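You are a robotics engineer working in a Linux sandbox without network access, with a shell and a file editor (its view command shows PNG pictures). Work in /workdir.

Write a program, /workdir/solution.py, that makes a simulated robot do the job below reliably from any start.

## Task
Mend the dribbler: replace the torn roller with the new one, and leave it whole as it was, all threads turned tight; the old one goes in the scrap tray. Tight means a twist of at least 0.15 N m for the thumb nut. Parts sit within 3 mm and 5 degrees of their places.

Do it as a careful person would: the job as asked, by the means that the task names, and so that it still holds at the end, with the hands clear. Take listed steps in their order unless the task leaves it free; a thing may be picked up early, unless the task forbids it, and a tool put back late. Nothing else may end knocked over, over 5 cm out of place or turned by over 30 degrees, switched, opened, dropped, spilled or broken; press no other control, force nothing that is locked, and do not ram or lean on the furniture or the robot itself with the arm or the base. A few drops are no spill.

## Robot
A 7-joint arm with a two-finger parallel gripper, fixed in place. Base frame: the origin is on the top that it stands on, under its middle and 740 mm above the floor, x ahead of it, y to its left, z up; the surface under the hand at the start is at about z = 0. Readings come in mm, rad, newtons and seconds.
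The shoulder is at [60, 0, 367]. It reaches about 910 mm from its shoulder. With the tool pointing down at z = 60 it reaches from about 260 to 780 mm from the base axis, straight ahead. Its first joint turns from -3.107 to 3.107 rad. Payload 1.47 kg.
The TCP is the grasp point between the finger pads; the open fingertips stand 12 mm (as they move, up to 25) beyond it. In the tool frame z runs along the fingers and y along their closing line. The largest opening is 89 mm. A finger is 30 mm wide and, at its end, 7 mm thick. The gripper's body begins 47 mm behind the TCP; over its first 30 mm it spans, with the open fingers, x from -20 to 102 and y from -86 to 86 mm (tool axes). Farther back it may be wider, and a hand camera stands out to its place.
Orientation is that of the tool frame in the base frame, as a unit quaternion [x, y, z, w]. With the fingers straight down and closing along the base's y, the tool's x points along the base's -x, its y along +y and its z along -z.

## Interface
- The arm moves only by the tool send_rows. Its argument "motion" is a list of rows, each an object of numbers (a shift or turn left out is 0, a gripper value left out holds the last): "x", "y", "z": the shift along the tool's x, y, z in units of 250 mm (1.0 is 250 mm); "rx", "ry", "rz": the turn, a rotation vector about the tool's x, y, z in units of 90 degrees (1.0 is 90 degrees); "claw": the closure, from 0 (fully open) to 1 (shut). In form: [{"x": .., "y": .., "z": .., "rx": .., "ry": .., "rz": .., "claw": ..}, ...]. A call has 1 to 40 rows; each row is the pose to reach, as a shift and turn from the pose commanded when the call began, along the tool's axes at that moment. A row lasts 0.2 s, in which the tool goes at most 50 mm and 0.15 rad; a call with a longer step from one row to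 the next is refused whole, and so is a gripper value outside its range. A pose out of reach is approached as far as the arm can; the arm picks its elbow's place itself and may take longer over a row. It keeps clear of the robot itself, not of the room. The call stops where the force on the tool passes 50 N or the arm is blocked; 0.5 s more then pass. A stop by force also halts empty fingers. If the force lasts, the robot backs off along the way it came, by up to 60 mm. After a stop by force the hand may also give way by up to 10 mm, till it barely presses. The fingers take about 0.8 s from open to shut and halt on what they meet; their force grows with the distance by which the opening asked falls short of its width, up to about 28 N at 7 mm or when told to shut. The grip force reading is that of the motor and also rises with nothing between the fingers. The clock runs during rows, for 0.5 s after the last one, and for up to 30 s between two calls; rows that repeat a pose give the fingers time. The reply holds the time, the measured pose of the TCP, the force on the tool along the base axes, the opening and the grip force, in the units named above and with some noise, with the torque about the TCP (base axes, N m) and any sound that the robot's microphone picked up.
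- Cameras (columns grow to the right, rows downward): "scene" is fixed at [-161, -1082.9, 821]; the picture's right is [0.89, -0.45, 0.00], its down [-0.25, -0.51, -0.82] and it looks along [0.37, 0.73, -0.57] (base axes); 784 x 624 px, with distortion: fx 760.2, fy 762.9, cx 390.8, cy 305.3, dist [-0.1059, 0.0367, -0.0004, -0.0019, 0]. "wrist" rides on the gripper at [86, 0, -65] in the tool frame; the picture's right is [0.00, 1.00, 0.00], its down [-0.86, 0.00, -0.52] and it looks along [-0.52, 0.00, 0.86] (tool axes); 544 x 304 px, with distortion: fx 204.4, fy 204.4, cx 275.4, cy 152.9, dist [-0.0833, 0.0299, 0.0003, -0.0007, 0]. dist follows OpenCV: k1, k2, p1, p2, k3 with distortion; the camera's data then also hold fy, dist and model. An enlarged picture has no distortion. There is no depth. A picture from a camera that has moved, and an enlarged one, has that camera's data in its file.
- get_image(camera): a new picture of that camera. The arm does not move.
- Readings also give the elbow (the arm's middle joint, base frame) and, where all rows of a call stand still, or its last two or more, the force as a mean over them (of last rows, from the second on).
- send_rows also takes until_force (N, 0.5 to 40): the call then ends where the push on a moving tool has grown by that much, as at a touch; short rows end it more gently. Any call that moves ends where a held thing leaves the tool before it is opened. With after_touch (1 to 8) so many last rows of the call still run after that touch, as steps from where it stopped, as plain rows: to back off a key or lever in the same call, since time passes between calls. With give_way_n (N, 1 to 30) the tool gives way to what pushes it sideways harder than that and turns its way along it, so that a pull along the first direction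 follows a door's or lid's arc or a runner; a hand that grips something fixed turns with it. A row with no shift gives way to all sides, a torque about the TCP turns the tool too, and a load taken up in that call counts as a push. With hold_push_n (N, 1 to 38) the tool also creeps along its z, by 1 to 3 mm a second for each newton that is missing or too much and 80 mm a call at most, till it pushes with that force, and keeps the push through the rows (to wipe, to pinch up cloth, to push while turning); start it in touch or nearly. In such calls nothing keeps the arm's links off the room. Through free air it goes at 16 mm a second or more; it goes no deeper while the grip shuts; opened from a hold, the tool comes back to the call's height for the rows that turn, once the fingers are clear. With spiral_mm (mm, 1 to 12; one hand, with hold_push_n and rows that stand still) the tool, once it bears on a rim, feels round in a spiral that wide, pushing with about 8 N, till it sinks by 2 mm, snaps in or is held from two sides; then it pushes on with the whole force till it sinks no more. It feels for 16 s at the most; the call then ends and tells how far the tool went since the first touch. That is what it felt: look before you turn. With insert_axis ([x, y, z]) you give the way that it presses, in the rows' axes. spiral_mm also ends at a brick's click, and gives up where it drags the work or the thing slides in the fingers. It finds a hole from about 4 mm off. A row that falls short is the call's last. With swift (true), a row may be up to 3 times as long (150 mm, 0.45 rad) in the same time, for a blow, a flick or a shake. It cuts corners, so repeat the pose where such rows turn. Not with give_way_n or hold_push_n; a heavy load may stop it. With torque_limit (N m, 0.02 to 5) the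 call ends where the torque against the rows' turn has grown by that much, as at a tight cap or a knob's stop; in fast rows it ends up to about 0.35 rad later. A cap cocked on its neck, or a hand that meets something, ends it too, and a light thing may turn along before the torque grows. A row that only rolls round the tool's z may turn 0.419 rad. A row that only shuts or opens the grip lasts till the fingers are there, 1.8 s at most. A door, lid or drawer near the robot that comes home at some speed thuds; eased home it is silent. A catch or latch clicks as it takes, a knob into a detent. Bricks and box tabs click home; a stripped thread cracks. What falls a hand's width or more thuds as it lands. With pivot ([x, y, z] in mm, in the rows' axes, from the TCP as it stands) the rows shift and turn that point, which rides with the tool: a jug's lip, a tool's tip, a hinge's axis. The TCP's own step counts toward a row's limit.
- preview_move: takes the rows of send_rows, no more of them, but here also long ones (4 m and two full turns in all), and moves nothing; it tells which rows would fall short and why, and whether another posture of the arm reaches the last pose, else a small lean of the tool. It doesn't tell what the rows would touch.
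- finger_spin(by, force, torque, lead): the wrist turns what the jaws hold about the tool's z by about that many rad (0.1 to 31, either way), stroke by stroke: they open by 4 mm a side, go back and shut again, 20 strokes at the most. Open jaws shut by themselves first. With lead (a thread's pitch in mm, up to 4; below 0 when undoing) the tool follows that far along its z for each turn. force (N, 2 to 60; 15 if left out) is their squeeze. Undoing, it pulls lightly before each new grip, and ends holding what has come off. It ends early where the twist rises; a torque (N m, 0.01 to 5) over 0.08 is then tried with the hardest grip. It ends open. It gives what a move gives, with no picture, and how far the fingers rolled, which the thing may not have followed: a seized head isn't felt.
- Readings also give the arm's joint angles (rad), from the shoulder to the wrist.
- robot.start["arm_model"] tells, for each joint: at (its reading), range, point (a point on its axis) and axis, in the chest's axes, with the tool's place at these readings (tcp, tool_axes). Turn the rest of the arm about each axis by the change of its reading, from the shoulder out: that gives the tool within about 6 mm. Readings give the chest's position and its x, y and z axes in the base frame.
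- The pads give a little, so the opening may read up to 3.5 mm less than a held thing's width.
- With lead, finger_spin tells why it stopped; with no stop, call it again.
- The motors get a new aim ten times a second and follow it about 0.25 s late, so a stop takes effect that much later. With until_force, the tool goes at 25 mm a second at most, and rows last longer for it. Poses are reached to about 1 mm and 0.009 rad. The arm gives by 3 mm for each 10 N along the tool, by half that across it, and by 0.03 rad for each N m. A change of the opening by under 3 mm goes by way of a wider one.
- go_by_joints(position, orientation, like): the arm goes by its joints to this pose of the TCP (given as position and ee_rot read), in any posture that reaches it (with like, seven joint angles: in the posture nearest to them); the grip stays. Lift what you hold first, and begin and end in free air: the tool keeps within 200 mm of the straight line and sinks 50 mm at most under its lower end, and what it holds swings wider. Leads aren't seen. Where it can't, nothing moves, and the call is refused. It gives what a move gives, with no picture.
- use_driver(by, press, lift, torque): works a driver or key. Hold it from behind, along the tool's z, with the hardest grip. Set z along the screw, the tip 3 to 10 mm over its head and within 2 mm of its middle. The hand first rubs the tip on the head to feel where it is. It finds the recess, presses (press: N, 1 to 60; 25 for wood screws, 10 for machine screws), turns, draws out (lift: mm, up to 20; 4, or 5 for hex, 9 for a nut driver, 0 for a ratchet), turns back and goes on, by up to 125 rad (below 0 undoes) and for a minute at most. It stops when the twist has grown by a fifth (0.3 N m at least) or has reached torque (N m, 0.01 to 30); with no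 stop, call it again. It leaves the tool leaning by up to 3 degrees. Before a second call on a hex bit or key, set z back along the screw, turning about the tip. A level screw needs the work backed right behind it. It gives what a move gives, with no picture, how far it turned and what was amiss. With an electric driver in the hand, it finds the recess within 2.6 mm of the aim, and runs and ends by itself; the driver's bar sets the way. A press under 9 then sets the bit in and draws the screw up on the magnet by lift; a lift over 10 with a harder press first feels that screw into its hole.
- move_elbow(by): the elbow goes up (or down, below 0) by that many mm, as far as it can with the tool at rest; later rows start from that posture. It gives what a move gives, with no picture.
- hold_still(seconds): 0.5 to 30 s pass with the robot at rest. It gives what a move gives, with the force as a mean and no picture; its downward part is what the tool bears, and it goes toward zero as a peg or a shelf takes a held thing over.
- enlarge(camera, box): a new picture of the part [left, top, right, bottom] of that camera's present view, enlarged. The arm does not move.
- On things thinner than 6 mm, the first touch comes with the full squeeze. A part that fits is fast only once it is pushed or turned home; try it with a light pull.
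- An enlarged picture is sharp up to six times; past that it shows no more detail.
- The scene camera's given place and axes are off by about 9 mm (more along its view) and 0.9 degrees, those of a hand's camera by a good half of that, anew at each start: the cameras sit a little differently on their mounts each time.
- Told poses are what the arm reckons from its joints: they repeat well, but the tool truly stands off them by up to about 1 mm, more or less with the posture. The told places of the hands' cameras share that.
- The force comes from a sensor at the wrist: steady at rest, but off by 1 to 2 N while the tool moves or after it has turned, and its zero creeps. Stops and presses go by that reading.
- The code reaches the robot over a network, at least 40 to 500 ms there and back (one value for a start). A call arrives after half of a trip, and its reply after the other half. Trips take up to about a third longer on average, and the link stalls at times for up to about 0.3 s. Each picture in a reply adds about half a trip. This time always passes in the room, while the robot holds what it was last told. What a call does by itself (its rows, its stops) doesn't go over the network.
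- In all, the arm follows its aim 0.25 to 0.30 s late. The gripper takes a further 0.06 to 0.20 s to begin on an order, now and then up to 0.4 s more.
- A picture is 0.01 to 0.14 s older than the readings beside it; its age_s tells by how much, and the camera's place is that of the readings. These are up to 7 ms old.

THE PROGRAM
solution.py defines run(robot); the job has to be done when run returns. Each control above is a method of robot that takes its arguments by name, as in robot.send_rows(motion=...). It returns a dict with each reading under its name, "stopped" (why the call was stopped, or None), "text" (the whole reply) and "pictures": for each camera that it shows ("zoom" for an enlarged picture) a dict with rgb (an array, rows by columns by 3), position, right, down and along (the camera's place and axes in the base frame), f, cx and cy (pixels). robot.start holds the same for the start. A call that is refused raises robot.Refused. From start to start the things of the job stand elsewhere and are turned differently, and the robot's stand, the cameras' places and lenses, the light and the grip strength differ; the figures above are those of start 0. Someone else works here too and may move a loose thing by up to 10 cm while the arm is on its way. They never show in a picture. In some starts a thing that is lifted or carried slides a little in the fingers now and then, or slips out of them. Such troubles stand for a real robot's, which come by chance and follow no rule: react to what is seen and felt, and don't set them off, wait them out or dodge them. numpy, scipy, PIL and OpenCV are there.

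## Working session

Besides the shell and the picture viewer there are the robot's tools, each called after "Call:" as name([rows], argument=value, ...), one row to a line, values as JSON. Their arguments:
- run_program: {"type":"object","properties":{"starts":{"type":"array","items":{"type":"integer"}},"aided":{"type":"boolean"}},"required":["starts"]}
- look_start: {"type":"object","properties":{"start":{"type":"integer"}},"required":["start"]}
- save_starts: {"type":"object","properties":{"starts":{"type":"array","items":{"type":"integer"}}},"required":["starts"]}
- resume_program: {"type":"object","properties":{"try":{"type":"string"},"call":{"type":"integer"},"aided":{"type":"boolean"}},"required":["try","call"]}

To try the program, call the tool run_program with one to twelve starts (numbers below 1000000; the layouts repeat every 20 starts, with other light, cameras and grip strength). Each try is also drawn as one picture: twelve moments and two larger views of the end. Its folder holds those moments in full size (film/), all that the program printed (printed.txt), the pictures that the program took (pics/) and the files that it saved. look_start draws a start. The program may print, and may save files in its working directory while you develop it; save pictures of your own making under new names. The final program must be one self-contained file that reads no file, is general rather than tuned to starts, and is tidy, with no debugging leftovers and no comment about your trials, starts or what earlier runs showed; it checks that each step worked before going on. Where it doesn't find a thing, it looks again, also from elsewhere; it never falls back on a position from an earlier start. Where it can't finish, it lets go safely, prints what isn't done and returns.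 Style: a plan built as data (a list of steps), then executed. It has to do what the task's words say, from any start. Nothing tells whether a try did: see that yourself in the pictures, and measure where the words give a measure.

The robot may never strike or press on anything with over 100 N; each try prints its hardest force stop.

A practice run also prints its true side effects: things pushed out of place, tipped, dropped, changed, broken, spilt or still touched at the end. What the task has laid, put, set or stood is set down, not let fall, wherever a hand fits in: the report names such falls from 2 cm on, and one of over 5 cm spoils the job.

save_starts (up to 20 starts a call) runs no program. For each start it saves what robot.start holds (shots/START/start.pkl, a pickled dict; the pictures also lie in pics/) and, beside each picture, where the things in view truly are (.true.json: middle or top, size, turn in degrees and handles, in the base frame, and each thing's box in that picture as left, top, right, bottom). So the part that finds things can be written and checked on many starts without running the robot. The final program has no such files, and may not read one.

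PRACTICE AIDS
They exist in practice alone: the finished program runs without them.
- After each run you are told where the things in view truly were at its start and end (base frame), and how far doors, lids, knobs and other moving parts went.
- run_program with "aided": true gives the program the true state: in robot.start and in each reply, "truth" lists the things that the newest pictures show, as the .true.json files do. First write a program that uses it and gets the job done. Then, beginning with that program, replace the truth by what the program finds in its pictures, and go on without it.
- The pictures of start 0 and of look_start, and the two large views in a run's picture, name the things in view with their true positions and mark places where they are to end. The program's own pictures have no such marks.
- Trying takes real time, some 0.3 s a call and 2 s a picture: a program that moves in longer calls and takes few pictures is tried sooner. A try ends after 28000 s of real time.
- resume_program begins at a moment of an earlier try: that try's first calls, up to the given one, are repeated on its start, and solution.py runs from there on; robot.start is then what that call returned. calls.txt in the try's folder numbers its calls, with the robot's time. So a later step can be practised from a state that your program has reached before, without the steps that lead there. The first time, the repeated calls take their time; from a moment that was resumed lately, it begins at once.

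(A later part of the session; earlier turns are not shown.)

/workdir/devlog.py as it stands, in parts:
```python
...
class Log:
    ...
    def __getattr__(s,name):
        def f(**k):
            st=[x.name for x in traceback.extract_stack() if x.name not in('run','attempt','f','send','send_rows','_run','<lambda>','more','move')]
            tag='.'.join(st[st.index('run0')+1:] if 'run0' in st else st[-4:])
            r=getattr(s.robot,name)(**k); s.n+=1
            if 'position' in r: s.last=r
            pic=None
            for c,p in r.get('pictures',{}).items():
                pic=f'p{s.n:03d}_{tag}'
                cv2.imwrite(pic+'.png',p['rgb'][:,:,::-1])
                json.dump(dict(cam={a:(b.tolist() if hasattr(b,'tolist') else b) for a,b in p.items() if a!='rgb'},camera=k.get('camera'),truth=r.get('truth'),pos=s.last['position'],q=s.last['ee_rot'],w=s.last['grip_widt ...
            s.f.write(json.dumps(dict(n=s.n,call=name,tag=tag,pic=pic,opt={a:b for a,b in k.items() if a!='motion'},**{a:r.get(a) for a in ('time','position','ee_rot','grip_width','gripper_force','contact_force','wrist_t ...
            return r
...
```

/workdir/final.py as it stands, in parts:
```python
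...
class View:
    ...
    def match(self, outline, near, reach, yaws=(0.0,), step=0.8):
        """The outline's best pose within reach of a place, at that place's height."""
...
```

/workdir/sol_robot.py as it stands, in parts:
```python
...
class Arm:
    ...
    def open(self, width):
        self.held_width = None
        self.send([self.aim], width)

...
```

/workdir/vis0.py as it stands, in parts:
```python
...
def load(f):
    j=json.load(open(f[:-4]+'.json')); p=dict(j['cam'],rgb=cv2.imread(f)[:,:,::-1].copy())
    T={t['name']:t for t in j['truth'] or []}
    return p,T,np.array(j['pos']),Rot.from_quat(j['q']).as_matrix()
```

```bash
cd /workdir; cat > show.py <<'E'
import json,sys,numpy as np
from scipy.spatial.transform import Rotation as Rot
d,a,b=sys.argv[1],sys.argv[2],sys.argv[3];names=sys.argv[4:]
L=[json.loads(l) for l in open(f'runs/{d}/log.jsonl')]
if not a.isdigit(): k=[r['n'] for r in L if a in r['tag']][0]; a,b=k,k+int(b)
for r in L:
    if int(a)<=r['n']<=int(b):
        T=' '.join(f"{t['name'].split()[0]}{[int(x) for x in t['centre']]}y{t['yaw']:.0f}t{t['tilt']}" for t in r['truth'] or [] if any(n in t['name'] for n in names) and 'centre' in t)
        tag='.'.join(r['tag'].split('.')[-3:])
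        if r['position']: print(r['n'],tag[-34:],r['position'],'w',r['grip_width'],'F',np.round(r['contact_force']).astype(int).tolist(),'Tz',r['wrist_torque'][2],'j7',round(r['joint angles'][6],1),'STOP' if r['stopped'] else '',T,r['heard'] or '')
        else: print(r['n'],tag[-34:],T)
E
python3 show.py 013_start16 start_nut 42 nut | cut -c1-170; python3 show.py 013_start19 start_nut 26 nut | cut -c1-190
```

```text
209 approach.travel.<genexpr> [372.8, -259.6, 155.1] w 39.9 F [0, 0, 0] Tz 0.0 j7 0.0  thumb[373, -261, 8]y10t0 
210 approach.sight.zoom thumb[373, -261, 8]y10t0
211 take.approach.<genexpr> [373.4, -260.2, 57.8] w 39.9 F [0, 0, 0] Tz 0.01 j7 0.1  thumb[373, -261, 8]y10t0 
212 approach.sight.zoom thumb[373, -261, 8]y10t0
213 take.approach.<genexpr> [373.4, -259.8, 57.9] w 39.9 F [0, 0, 0] Tz 0.0 j7 0.1  thumb[373, -261, 8]y10t0 
214 feel_to.to_height.<genexpr> [372.8, -260.1, 29.3] w 39.9 F [0, 0, 0] Tz -0.01 j7 0.1  thumb[373, -261, 8]y10t0 
215 bring.take.grip [372.7, -259.9, 29.3] w 23.9 F [0, 0, 0] Tz -0.01 j7 0.1  thumb[373, -260, 8]y10t1 
216 take.sight.zoom thumb[373, -260, 8]y10t1
217 lift.to_height.<genexpr> [372.3, -258.7, 159.5] w 23.9 F [0, 0, 0] Tz 0.0 j7 0.0  thumb[373, -259, 138]y10t1 
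218 bring.travel.<genexpr> [492.7, -177.4, 159.5] w 23.9 F [0, 0, 0] Tz 0.01 j7 -2.0  thumb[493, -177, 138]y153t0 
219 bring.sight.zoom thumb[493, -177, 138]y153t0
220 set_down.travel.<genexpr> [372.4, -260.8, 159.7] w 23.9 F [0, 0, 0] Tz 0.0 j7 0.0  thumb[373, -261, 138]y10t1 
221 set_down.to_height.<genexpr> [372.1, -261.0, 45.7] w 23.9 F [0, 0, 0] Tz -0.01 j7 0.1  thumb[372, -261, 24]y9t1 
222 feel_to.to_height.<genexpr> [372.1, -260.7, 29.5] w 23.9 F [0, 0, 0] Tz 0.0 j7 0.1 STOP thumb[373, -261, 8]y10t1 
223 park.set_down.open [372.1, -260.7, 29.4] w 39.9 F [0, 0, 0] Tz 0.0 j7 0.1  thumb[373, -261, 8]y10t0 
224 set_down.to_height.<genexpr> [372.1, -260.8, 65.5] w 39.9 F [0, 0, 0] Tz 0.0 j7 0.1  thumb[373, -261, 8]y10t0 
225 park.sight.zoom thumb[373, -261, 8]y10t0
226 travel.to_height.<genexpr> [372.2, -260.7, 155.0] w 39.9 F [0, 0, 0] Tz 0.0 j7 0.0  thumb[373, -261, 8]y10t0 
227 approach.travel.<genexpr> [373.4, -259.2, 155.0] w 39.9 F [0, 0, 0] Tz 0.0 j7 0.0  thumb[373, -261, 8]y10t0 
228 approach.sight.zoom thumb[373, -261, 8]y10t0
229 take.approach.<genexpr> [373.0, -260.0, 57.9] w 39.9 F [0, 0, 0] Tz 0.0 j7 0.1  thumb[373, -261, 8]y10t0 
230 approach.sight.zoom thumb[373, -261, 8]y10t0
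231 take.approach.<genexpr> [372.9, -259.7, 57.9] w 39.9 F [0, 0, 0] Tz 0.0 j7 0.1  thumb[373, -261, 8]y10t0 
232 feel_to.to_height.<genexpr> [373.3, -259.6, 29.8] w 39.9 F [0, 0, 0] Tz 0.0 j7 0.1  thumb[373, -261, 8]y10t0 
233 bring.take.grip [373.2, -259.4, 29.7] w 23.9 F [0, 0, 0] Tz 0.0 j7 0.1  thumb[373, -259, 8]y10t1 
234 take.sight.zoom thumb[373, -259, 8]y10t1
235 lift.to_height.<genexpr> [372.5, -259.1, 158.6] w 23.9 F [0, 0, 0] Tz 0.0 j7 0.0  thumb[373, -259, 138]y10t1 
236 bring.travel.<genexpr> [492.8, -177.7, 159.9] w 23.9 F [0, 0, 0] Tz 0.0 j7 -2.0  thumb[493, -177, 138]y153t1 
237 bring.sight.zoom thumb[493, -177, 138]y153t1
238 set_down.travel.<genexpr> [372.1, -260.6, 159.2] w 23.9 F [0, 0, 0] Tz 0.0 j7 0.0  thumb[372, -261, 138]y10t1 
239 set_down.to_height.<genexpr> [372.7, -261.0, 46.4] w 23.9 F [0, 0, 0] Tz -0.01 j7 0.1  thumb[373, -261, 25]y10t1 
240 feel_to.to_height.<genexpr> [371.5, -260.7, 29.4] w 23.9 F [0, 0, 0] Tz 0.01 j7 0.1 STOP thumb[372, -261, 8]y10t1 
241 park.set_down.open [371.5, -260.7, 29.4] w 39.9 F [0, 0, 0] Tz 0.01 j7 0.1  thumb[372, -261, 8]y10t0 
242 set_down.to_height.<genexpr> [372.0, -260.1, 66.1] w 39.9 F [0, 0, 0] Tz 0.01 j7 0.1  thumb[372, -261, 8]y10t0 
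243 park.sight.zoom thumb[372, -261, 8]y10t0
244 travel.to_height.<genexpr> [372.0, -260.3, 155.3] w 39.9 F [0, 0, 0] Tz 0.0 j7 0.0  thumb[372, -261, 8]y10t0 
245 approach.travel.<genexpr> [373.2, -260.0, 155.1] w 39.9 F [0, 0, 0] Tz 0.0 j7 0.0  thumb[372, -261, 8]y10t0 
246 approach.sight.zoom thumb[372, -261, 8]y10t0
247 take.approach.<genexpr> [372.5, -260.5, 57.5] w 39.9 F [0, 0, 0] Tz 0.01 j7 0.1  thumb[372, -261, 8]y10t0 
248 approach.sight.zoom thumb[372, -261, 8]y10t0
249 take.approach.<genexpr> [372.8, -260.1, 57.9] w 39.9 F [0, 0, 0] Tz 0.0 j7 0.1  thumb[372, -261, 8]y10t0 
250 feel_to.to_height.<genexpr> [372.9, -259.3, 29.9] w 39.9 F [0, 0, 0] Tz 0.0 j7 0.1  thumb[372, -261, 8]y10t0 
251 bring.take.grip [372.9, -259.3, 29.9] w 23.9 F [0, 0, 0] Tz 0.0 j7 0.1  thumb[373, -259, 8]y10t0 
225 approach.travel.<genexpr> [377.4, 334.7, 155.1] w 40.1 F [0, 0, 0] Tz 0.01 j7 0.3  thumb[376, 335, 8]y-50t0 
226 approach.sight.zoom thumb[376, 335, 8]y-50t0
227 take.approach.<genexpr> [377.4, 335.2, 58.4] w 40.1 F [0, 0, 0] Tz 0.0 j7 0.5  thumb[376, 335, 8]y-50t0 
228 approach.sight.zoom thumb[376, 335, 8]y-50t0
229 take.approach.<genexpr> [377.1, 334.2, 57.6] w 40.1 F [0, 0, 0] Tz -0.01 j7 0.5  thumb[376, 335, 8]y-50t0 
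230 feel_to.to_height.<genexpr> [377.5, 333.9, 28.8] w 40.1 F [0, -1, 0] Tz 0.01 j7 0.5  thumb[376, 335, 8]y-50t0 
231 bring.take.grip [377.2, 334.0, 29.2] w 23.6 F [0, 0, 0] Tz 0.01 j7 0.5  thumb[377, 334, 8]y-50t1 
232 take.sight.zoom thumb[377, 334, 8]y-50t1
233 lift.to_height.<genexpr> [376.8, 333.9, 159.3] w 23.6 F [0, 0, 0] Tz 0.0 j7 0.3  thumb[377, 334, 138]y-50t1 
234 bring.travel.<genexpr> [459.5, 216.7, 159.7] w 23.6 F [-1, 0, -1] Tz 0.01 j7 -1.7  thumb[460, 217, 139]y58t1 
235 bring.sight.zoom thumb[460, 216, 139]y58t1
236 set_down.travel.<genexpr> [376.6, 335.3, 159.4] w 23.6 F [0, 0, 0] Tz 0.0 j7 0.3  thumb[376, 335, 139]y-50t1 
237 set_down.to_height.<genexpr> [376.7, 335.6, 45.6] w 23.6 F [0, 0, 0] Tz 0.0 j7 0.5  thumb[377, 335, 25]y-50t1 
238 feel_to.to_height.<genexpr> [375.7, 334.6, 28.9] w 23.6 F [0, 0, 1] Tz 0.0 j7 0.5 STOP thumb[376, 335, 8]y-50t0 
239 park.set_down.open [375.6, 334.6, 28.8] w 40.1 F [0, 0, 0] Tz 0.0 j7 0.5  thumb[376, 335, 8]y-50t0 
240 set_down.to_height.<genexpr> [375.6, 335.1, 66.3] w 40.1 F [0, 0, 0] Tz 0.01 j7 0.5  thumb[376, 335, 8]y-50t0 
241 park.sight.zoom thumb[376, 335, 8]y-50t0
242 travel.to_height.<genexpr> [375.8, 335.1, 155.4] w 40.1 F [0, 0, 0] Tz 0.0 j7 0.3  thumb[376, 335, 8]y-50t0 
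243 approach.travel.<genexpr> [377.3, 334.2, 155.1] w 40.1 F [0, 0, 0] Tz 0.0 j7 0.3  thumb[376, 335, 8]y-50t0 
244 approach.sight.zoom thumb[376, 335, 8]y-50t0
245 take.approach.<genexpr> [376.3, 335.1, 58.2] w 40.1 F [0, 0, 0] Tz -0.01 j7 0.5  thumb[376, 335, 8]y-50t0 
246 approach.sight.zoom thumb[376, 335, 8]y-50t0
247 take.approach.<genexpr> [376.9, 334.8, 57.8] w 40.1 F [0, 0, 0] Tz 0.0 j7 0.5  thumb[376, 335, 8]y-50t0 
248 feel_to.to_height.<genexpr> [376.9, 334.8, 29.2] w 40.1 F [0, 0, 0] Tz 0.01 j7 0.5  thumb[376, 335, 8]y-50t0 
249 bring.take.grip [376.8, 334.7, 29.2] w 23.6 F [0, 0, 0] Tz 0.01 j7 0.5  thumb[376, 334, 8]y-50t1 
250 take.sight.zoom thumb[376, 334, 8]y-50t1
251 lift.to_height.<genexpr> [377.1, 334.1, 159.8] w 23.6 F [0, 0, 0] Tz 0.0 j7 0.3  thumb[377, 333, 139]y-51t1 
```

```bash
cd /workdir; sed -i "s/'<lambda>','more','move'/'<lambda>','<genexpr>','more','move'/" devlog.py; awk '$1>=209 && $1<=260' runs/013_start16/match.txt | head -14; echo; for s in 0 9 16 19; do grep -h bring.sight.zoom runs/013_start$s/log.jsonl | python3 -c "
import sys,json
M={l.split()[0]:l for l in open('runs/013_start$s/match.txt')}
print($s,[ (json.loads(l)['tag'].split('.')[0][:5],M[str(json.loads(l)['n'])].split(' d ')[1].split(' yaw')[0],M[str(json.loads(l)['n'])].split()[-1]) for l in sys.stdin])"; done; python3 show.py 013_start16 268 290 nut | cut -c1-150; python3 show.py 013_start19 256 270 nut | cut -c1-170
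```

```text
210 72 near [ 373.5 -260.1    0. ] d [-0.3 -0.2] yaw -39.7 q 0.94
212 72 near [ 373.2 -260.3    0. ] d [-0.2  0.5] yaw -39.7 q 0.95
216 72 near [ 373.  -259.8    0. ] d [0.7 0.7] yaw -39.7 q 0.94
219 72 near [ 491.4 -177.5  130.2] d [2.3 1. ] yaw 103.6 q 0.72
225 72 near [ 373.2 -260.1    0. ] d [0.2 0.4] yaw -39.7 q 0.95
228 72 near [ 373.4 -259.6    0. ] d [-0.2 -0.3] yaw -39.7 q 0.95
230 72 near [ 373.2 -260.     0. ] d [0.1 0.2] yaw -39.7 q 0.95
234 72 near [ 373.3 -259.7    0. ] d [0.9 1.2] yaw -39.7 q 0.94
237 72 near [ 491.5 -177.7  130.2] d [2.2 0.4] yaw 103.5 q 0.75
243 72 near [ 373.2 -260.1    0. ] d [-0.3 -0. ] yaw -39.8 q 0.95
246 72 near [ 372.8 -260.1    0. ] d [-0.2 -0. ] yaw -39.8 q 0.94
248 72 near [ 372.6 -260.1    0. ] d [-0.   0.3] yaw -39.8 q 0.95
252 72 near [ 372.6 -259.8    0. ] d [1.1 1.2] yaw -39.8 q 0.94
255 72 near [ 491.5 -177.7  129.9] d [2.1 1. ] yaw 103.6 q 0.72

0 [('fit', '[-0.1  0.9]', '0.81'), ('fit', '[-0.7  0.3]', '0.60'), ('fit', '[-0.2 -0.1]', '0.87'), ('start', '[-0.  2.]', '0.74'), ('start', '[-0.3  2.1]', '0.73'), ('start', '[0.4 2.4]', '0.73'), ('start', '[0.3 2.1]', '0.74')]
9 [('fit', '[-0.9  0.7]', '0.81'), ('fit', '[-0.1  0.1]', '0.56'), ('fit', '[-0.1  0.3]', '0.83'), ('start', '[2.7 0.4]', '0.75'), ('start', '[2.6 0.9]', '0.75'), ('start', '[2.7 0.7]', '0.74'), ('start', '[2.4 0.7]', '0.74')]
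16 [('fit', '[-0.7  1. ]', '0.77'), ('fit', '[ 0.1 -0. ]', '0.49'), ('fit', '[ 0.1 -0.5]', '0.74'), ('start', '[2.3 1. ]', '0.72'), ('start', '[2.2 0.4]', '0.75'), ('start', '[2.1 1. ]', '0.72'), ('start', '[2.4 0.8]', '0.75'), ('start', '[2.3 0.7]', '0.74'), ('start', '[2.7 0.8]', '0.75'), ('start', '[2.5 1.5]', '0.73'), ('start', '[3.8 0.8]', '0.72'), ('start', '[3.  0.8]', '0.75'), ('start', '[2.7 0.7]', '0.73'), ('start', '[2.9 1. ]', '0.71'), ('start', '[2.7 1.1]', '0.69')]
19 [('fit', '[4.5 0.5]', '0.71'), ('fit', '[1.5 1.8]', '0.73'), ('fit', '[ 0.  -0.1]', '0.77'), ('fit', '[-0.1 -0.1]', '0.56'), ('fit', '[-0.5  0.6]', '0.76'), ('start', '[ 2.  -1.3]', '0.89'), ('start', '[ 2.1 -2. ]', '0.89'), ('start', '[-0.3 -0.8]', '0.88')]
268 feel_to.to_height.<genexpr> [373.5, -260.1, 29.9] w 39.9 F [0, 0, 0] Tz -0.01 j7 0.1  thumb[373, -261, 8]y10t0 
269 bring.take.grip [373.4, -259.9, 29.0] w 23.9 F [0, 0, 0] Tz 0.0 j7 0.1  thumb[374, -260, 8]y10t0 
270 take.sight.zoom thumb[374, -260, 8]y10t0
271 lift.to_height.<genexpr> [373.1, -259.1, 159.1] w 23.9 F [0, 0, 0] Tz -0.01 j7 0.0  thumb[373, -259, 138]y10t0 
272 bring.travel.<genexpr> [492.4, -177.3, 159.9] w 23.9 F [0, 0, 0] Tz -0.01 j7 -2.0  thumb[493, -177, 139]y154t1 
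273 bring.sight.zoom thumb[492, -177, 139]y154t1
274 lower_on_pin.to_height.<genexpr> [492.2, -177.1, 139.3] w 23.9 F [0, 0, 0] Tz 0.0 j7 -2.0  thumb[492, -177, 119]y154t1 
275 feel_to.to_height.<genexpr> [492.7, -177.5, 133.0] w 23.9 F [0, 0, 1] Tz 0.0 j7 -2.0 STOP thumb[493, -177, 112]y154t1 
276 start_nut.to_height.<genexpr> [492.7, -177.5, 132.9] w 23.9 F [-1, 0, 2] Tz -0.01 j7 -2.0  thumb[493, -177, 112]y154t1 
277 start_nut.roll [492.9, -177.8, 132.9] w 23.9 F [-1, 0, 5] Tz 0.0 j7 1.9  thumb[493, -178, 112]y-86t1 
278 start_nut.to_height.<genexpr> [492.4, -177.5, 133.0] w 23.9 F [0, 0, 1] Tz 0.0 j7 1.9  thumb[492, -177, 112]y-85t1 
279 comes_free.to_height.<genexpr> [491.7, -177.2, 136.0] w 23.9 F [0, 0, 0] Tz -0.01 j7 1.9  thumb[492, -177, 115]y-85t1 
280 start_nut.wind_to.roll [492.5, -177.8, 136.0] w 23.9 F [0, 0, 0] Tz 0.0 j7 -1.9  thumb[493, -177, 115]y147t1 
281 feel_to.to_height.<genexpr> [491.8, -177.1, 133.1] w 23.9 F [0, 0, 0] Tz 0.01 j7 -1.9 STOP thumb[492, -177, 112]y148t1 
282 start_nut.to_height.<genexpr> [492.4, -177.7, 133.0] w 23.9 F [-2, 1, 5] Tz 0.0 j7 -1.9  thumb[493, -177, 112]y148t1 
283 start_nut.roll [492.9, -178.6, 132.8] w 23.9 F [1, -1, 4] Tz 0.01 j7 1.9  thumb[493, -178, 112]y-87t1 
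284 start_nut.to_height.<genexpr> [492.4, -177.6, 133.1] w 23.9 F [0, -1, 1] Tz 0.0 j7 1.9  thumb[492, -178, 112]y-88t1 
285 comes_free.to_height.<genexpr> [491.8, -177.2, 135.4] w 23.9 F [0, 0, 0] Tz 0.0 j7 1.9  thumb[492, -177, 115]y-87t1 
286 start_nut.wind_to.roll [492.7, -177.5, 136.2] w 23.9 F [0, 0, 0] Tz -0.01 j7 -1.9  thumb[493, -177, 115]y147t1 
287 feel_to.to_height.<genexpr> [492.7, -177.3, 133.1] w 23.9 F [0, 0, 1] Tz 0.0 j7 -1.9 STOP thumb[493, -177, 112]y147t1 
288 start_nut.to_height.<genexpr> [492.8, -177.3, 133.0] w 23.9 F [-1, 0, 3] Tz 0.01 j7 -1.9  thumb[493, -177, 112]y147t1 
289 start_nut.roll [493.2, -177.9, 133.2] w 23.9 F [1, 0, 4] Tz 0.0 j7 1.9  thumb[493, -178, 112]y-88t0 
290 start_nut.to_height.<genexpr> [491.8, -177.4, 133.1] w 23.9 F [0, 0, 1] Tz 0.0 j7 1.9  thumb[492, -177, 112]y-88t0 
256 feel_to.to_height.<genexpr> [376.9, 335.4, 29.1] w 23.6 F [0, 0, 0] Tz 0.0 j7 0.5 STOP thumb[376, 335, 8]y-51t1 
257 park.set_down.open [376.5, 336.4, 28.9] w 39.5 F [0, 0, 0] Tz -0.01 j7 0.5  thumb[376, 335, 8]y-50t0 
258 set_down.to_height.<genexpr> [376.4, 335.6, 65.6] w 39.5 F [0, 0, 0] Tz -0.01 j7 0.5  thumb[376, 335, 8]y-50t0 
259 park.sight.zoom thumb[376, 335, 8]y-50t0
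260 travel.to_height.<genexpr> [375.7, 335.0, 154.8] w 39.5 F [0, 0, 0] Tz -0.01 j7 0.3  thumb[376, 335, 8]y-50t0 
261 approach.travel.<genexpr> [377.6, 334.9, 154.6] w 39.5 F [0, 0, 0] Tz -0.01 j7 0.3  thumb[376, 335, 8]y-50t0 
262 approach.sight.zoom thumb[376, 335, 8]y-50t0
263 take.approach.<genexpr> [377.7, 335.5, 57.9] w 40.1 F [0, 0, 0] Tz 0.0 j7 0.5  thumb[376, 335, 8]y-50t0 
264 approach.sight.zoom thumb[376, 335, 8]y-50t0
265 take.approach.<genexpr> [377.5, 334.5, 57.4] w 39.5 F [0, 0, 0] Tz 0.0 j7 0.5  thumb[376, 335, 8]y-50t0 
266 feel_to.to_height.<genexpr> [377.7, 334.5, 29.1] w 39.5 F [0, 0, 0] Tz 0.0 j7 0.5  thumb[376, 335, 8]y-50t0 
267 bring.take.grip [377.6, 334.5, 29.0] w 23.6 F [0, 0, 0] Tz 0.0 j7 0.5  thumb[377, 334, 8]y-51t0 
268 take.sight.zoom thumb[377, 334, 8]y-51t0
269 lift.to_height.<genexpr> [377.2, 334.2, 159.5] w 23.6 F [0, 0, 0] Tz 0.0 j7 0.3  thumb[377, 334, 139]y-51t0 
270 bring.travel.<genexpr> [411.4, 285.2, 159.7] w 0.0 F [1, -1, 0] Tz 0.0 j7 -0.6 STOP thumb[416, 308, 8]y-24t0 ['heard: thud']
```

```bash
cd /workdir; cat > t7.py <<'E'
import json,glob,sys,numpy as np
from scipy.spatial.transform import Rotation as Rot
for d in sorted(glob.glob('runs/013_*'))+sorted(glob.glob('runs/012_*'))[:4]:
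    A=[];b=[];P=[];W=[]
    for f in sorted(glob.glob(d+'/p*.json')):
        j=json.load(open(f))
        if j['camera']!='wrist':continue
        R=Rot.from_quat(j['q']).as_matrix();c=j['cam'];C=np.array([c['right'],c['down'],c['along']]).T
        A.append(np.c_[R,np.eye(3)[:,:2]]);b.append(np.array(c['position'])-j['pos']);P.append(j['pos']);W.append(R.T@C)
    x=np.linalg.lstsq(np.vstack(A),np.concatenate(b),rcond=None)[0];r=np.array([bb-a@x for a,bb in zip(A,b)])
    rv=Rot.from_matrix(W);rr=(rv*rv.mean().inv()).as_rotvec()
    L=[json.loads(l) for l in open(d+'/log.jsonl')];e=[]
    for l in L:
        if l['position'] and l['gripper_force']>15 and abs(l['grip_width']-24)<.6 and l['position'][2]>140:
            e+=[np.array(t['centre'][:2])-l['position'][:2] for t in l['truth'] if t['name']=='thumb nut' and t['centre'][2]>120]
    print(d[-7:],'mount',x[:3].round(1),'world',x[3:].round(1),'res',r.std(0).round(2),abs(r).max(0).round(1),'rot',np.degrees(rr.std(0)).round(2),'true-told',np.mean(e,0).round(1))
E
python3 t7.py
```

```text
_start0 mount [ 86.3  -0.  -64.4] world [-0.3  1.4] res [0.2  0.2  0.26] [0.5 0.6 1.2] rot [0.06 0.07 0.04] true-told [ 0.4 -0.2]
start16 mount [ 86.3   0.  -64.4] world [1.  1.1] res [0.3  0.24 0.27] [1.1 0.8 0.8] rot [0.05 0.09 0.07] true-told [0.1 0.2]
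start19 mount [ 86.3  -0.  -64.4] world [1.4 0. ] res [0.19 0.27 0.26] [0.6 0.8 0.6] rot [0.05 0.06 0.05] true-told [-0.  -0.2]
_start9 mount [ 86.3   0.1 -64.4] world [1.  0.7] res [0.29 0.23 0.27] [0.7 0.5 0.9] rot [0.07 0.06 0.05] true-told [-0.2  0.3]
_start0 mount [ 86.3   0.  -64.5] world [-0.2  1.4] res [0.27 0.17 0.25] [0.5 0.4 0.7] rot [0.04 0.08 0.06] true-told [0.3 0.3]
start10 mount [ 86.2   0.  -64.4] world [-0.4  0.9] res [0.24 0.31 0.21] [0.6 0.9 0.7] rot [0.09 0.08 0.06] true-told [-0.2  0.1]
start14 mount [ 86.4   0.  -64.4] world [-1.3 -0.8] res [0.28 0.29 0.33] [1.  0.9 1.4] rot [0.08 0.09 0.07] true-told [ 0.5 -0. ]
start15 mount [ 86.2   0.  -64.4] world [1.6 0.6] res [0.33 0.24 0.32] [1.1 0.9 1.1] rot [0.07 0.08 0.06] true-told [ 0.1 -0.1]
```

```bash
cd /workdir; python3 - <<'E'
import json,numpy as np
from scipy.spatial.transform import Rotation as Rot
for s in (0,9,16,19):
    L=[json.loads(l) for l in open(f'runs/013_start{s}/log.jsonl')]
    print(s,[(r['position'][2],'sp' if 'spiral_mm' in r['opt'] else '') for r in L if 'lower_on_pin' in r['tag'] and r['opt']], 'tight',[(r['joint angles'][6],r['wrist_torque'][2],bool(r['stopped'])) for r in L if 'tighten' in r['tag'] and r['opt']])
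for r in L:
    if r['position'] and r['gripper_force']>15 and abs(r['grip_width']-20)<1 and 'scrap' not in r['tag']:
        t=[t for t in r['truth'] if t['name']=='new roller'][0];R=Rot.from_quat(r['ee_rot']).as_matrix()
        print(r['n'],r['tag'][-40:],r['position'],(R.T@(np.array(t['centre'])-r['position'])).round(1),t['tilt'])
E
```

```text
0 [(79.8, ''), (102.6, ''), (118.4, ''), (133.9, ''), (129.8, 'sp'), (129.7, '')] tight [(-0.157, -0.06, True)]
9 [(79.6, ''), (102.3, ''), (118.1, ''), (133.3, ''), (129.0, 'sp'), (128.9, '')] tight [(-0.356, -0.09, True)]
16 [(80.0, ''), (102.3, ''), (115.8, ''), (133.0, ''), (133.6, ''), (133.9, ''), (130.1, 'sp'), (130.0, '')] tight [(-0.316, -0.12, True)]
19 [(79.5, ''), (102.2, ''), (116.3, ''), (132.8, '')] tight [(-0.201, -0.14, True)]
150 fit.bring.take.grip [434.2, 122.7, 58.4] [-0.3  0.1 30.4] 1
152 fit.bring.take.lift.to_height.<genexpr> [434.2, 122.8, 189.3] [-0.2  0.1 30.3] 1
153 fit.bring.travel.<genexpr> [494.8, 250.5, 189.2] [-0.2  0.5 32.2] 0
155 fit.bring.park.set_down.travel.<genexpr> [282.7, 190.1, 188.8] [-0.5 -0.4 31.8] 0
156 .bring.park.set_down.to_height.<genexpr> [283.0, 190.3, 74.1] [-0.1  0.2 32.1] 0
157 ark.set_down.feel_to.to_height.<genexpr> [282.8, 190.5, 60.5] [-0.1  0.5 32.5] 0
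168 fit.bring.take.grip [284.2, 189.8, 59.1] [-1.4 -0.1 31.1] 2
170 fit.bring.take.lift.to_height.<genexpr> [283.8, 190.1, 189.3] [-0.6 -0.4 33.3] 1
171 fit.bring.travel.<genexpr> [491.5, 252.6, 189.4] [-1.4 -0.6 32.4] 1
173 fit.bring.park.set_down.travel.<genexpr> [279.9, 192.4, 189.3] [-1.  -0.3 33.3] 0
174 .bring.park.set_down.to_height.<genexpr> [280.4, 192.6, 75.4] [-0.7  0.2 33.4] 0
175 ark.set_down.feel_to.to_height.<genexpr> [279.8, 191.3, 61.1] [-0.7 -0.3 33.1] 1
186 fit.bring.take.grip [279.8, 190.1, 58.7] [-0.6 -0.4 30.7] 2
188 fit.bring.take.lift.to_height.<genexpr> [280.0, 190.3, 188.8] [-0.9 -0.4 29.8] 1
189 fit.bring.travel.<genexpr> [492.5, 252.4, 188.3] [-0.7 -0.  30.3] 1
191 fit.lower_on_pin.to_height.<genexpr> [492.4, 252.3, 169.2] [-0.6 -0.  30.2] 1
192 lower_on_pin.feel_to.to_height.<genexpr> [492.0, 251.7, 79.5] [-0.5  0.6 30.5] 1
```

View /workdir/runs/013_start9/film.png

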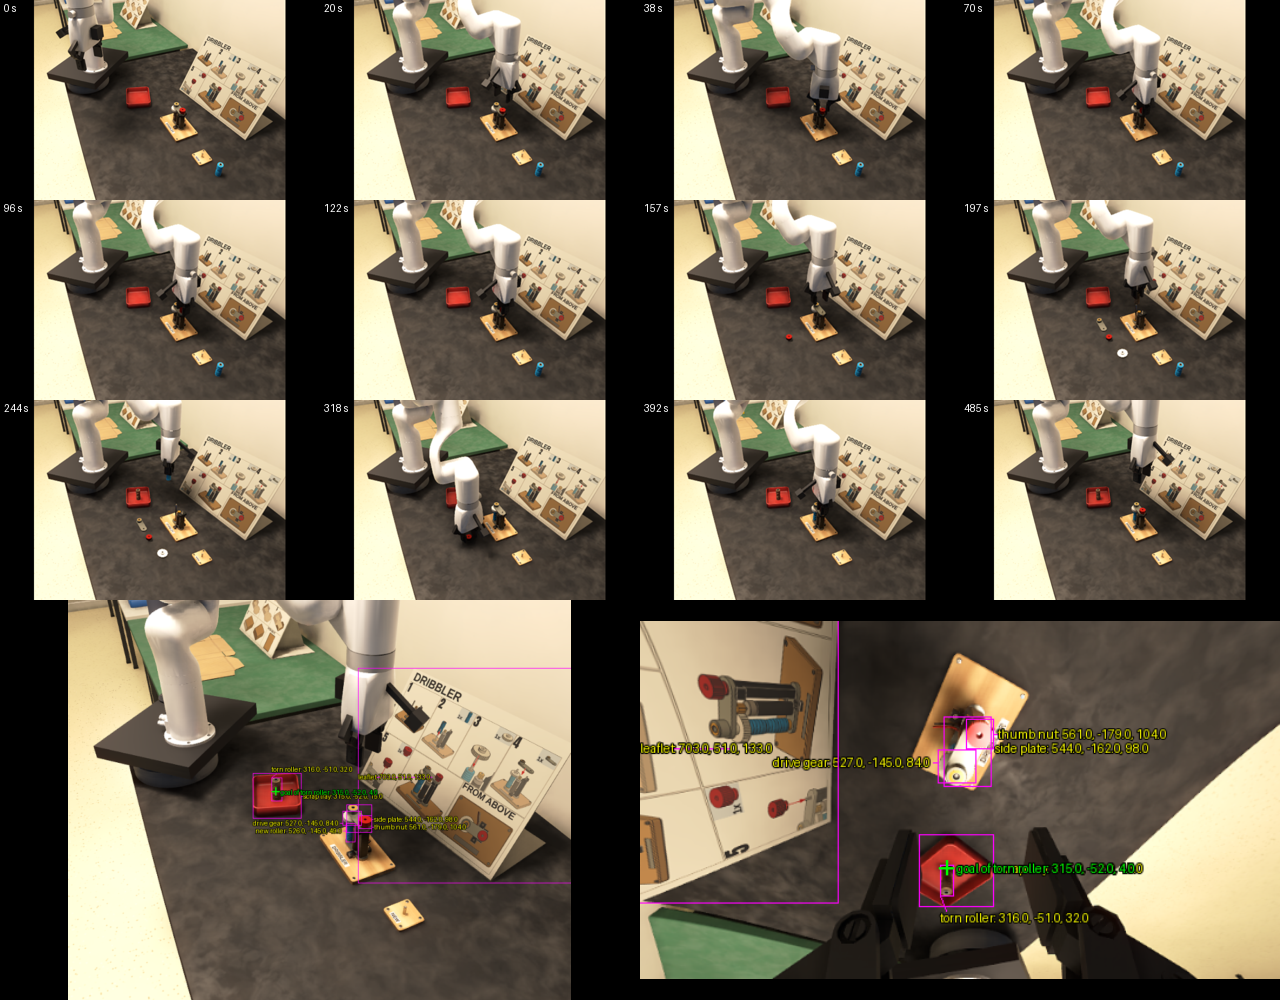

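```bash
cd /workdir; cat > nutturn.py <<'E'
import json,glob,sys,numpy as np
for d in sorted(glob.glob(sys.argv[1])):
    L=[json.loads(l) for l in open(d+'/log.jsonl')]
    def ny(r):
        t=[t for t in r['truth'] if t['name']=='thumb nut']
        return t[0]['yaw'] if t else np.nan
    def tot(key,sg=1):
        return sum((sg*(ny(a)-ny(b))+20)%360-20 for a,b in zip(L[:-1],L[1:]) if key in b['tag'])
    S=[k for k,r in enumerate(L) if 'start_nut.roll' in r['tag']]
    if not S: print(d[-8:],'no nut');continue
    st=(ny(L[S[-1]-1])-ny(L[S[-1]])+20)%360-20
    print(d[-8:],'undo',tot('unscrew',-1),'start',st,'down',tot('run_down'),'tight',tot('tighten'),'sum',st+tot('run_down')+tot('tighten'),[ (r['opt']['torque_limit'],r['wrist_torque'][2],bool(r['stopped'])) for r in L if 'tighten' in r['tag'] and 'torque_limit' in r['opt']])
E
python3 nutturn.py 'runs/013_*'
```

```text
3_start0 undo 2374.0 start 212.0 down 1954.0 tight 18.0 sum 2184.0 [(0.2, -0.06, True)]
_start16 undo 2373.0 start 251.0 down 1915.0 tight 13.0 sum 2179.0 [(0.2, -0.12, True)]
_start19 undo 2371.0 start 229.0 down 1935.0 tight 15.0 sum 2179.0 [(0.2, -0.14, True)]
3_start9 undo 2372.0 start 246.0 down 1916.0 tight 19.0 sum 2181.0 [(0.2, -0.09, True)]
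```

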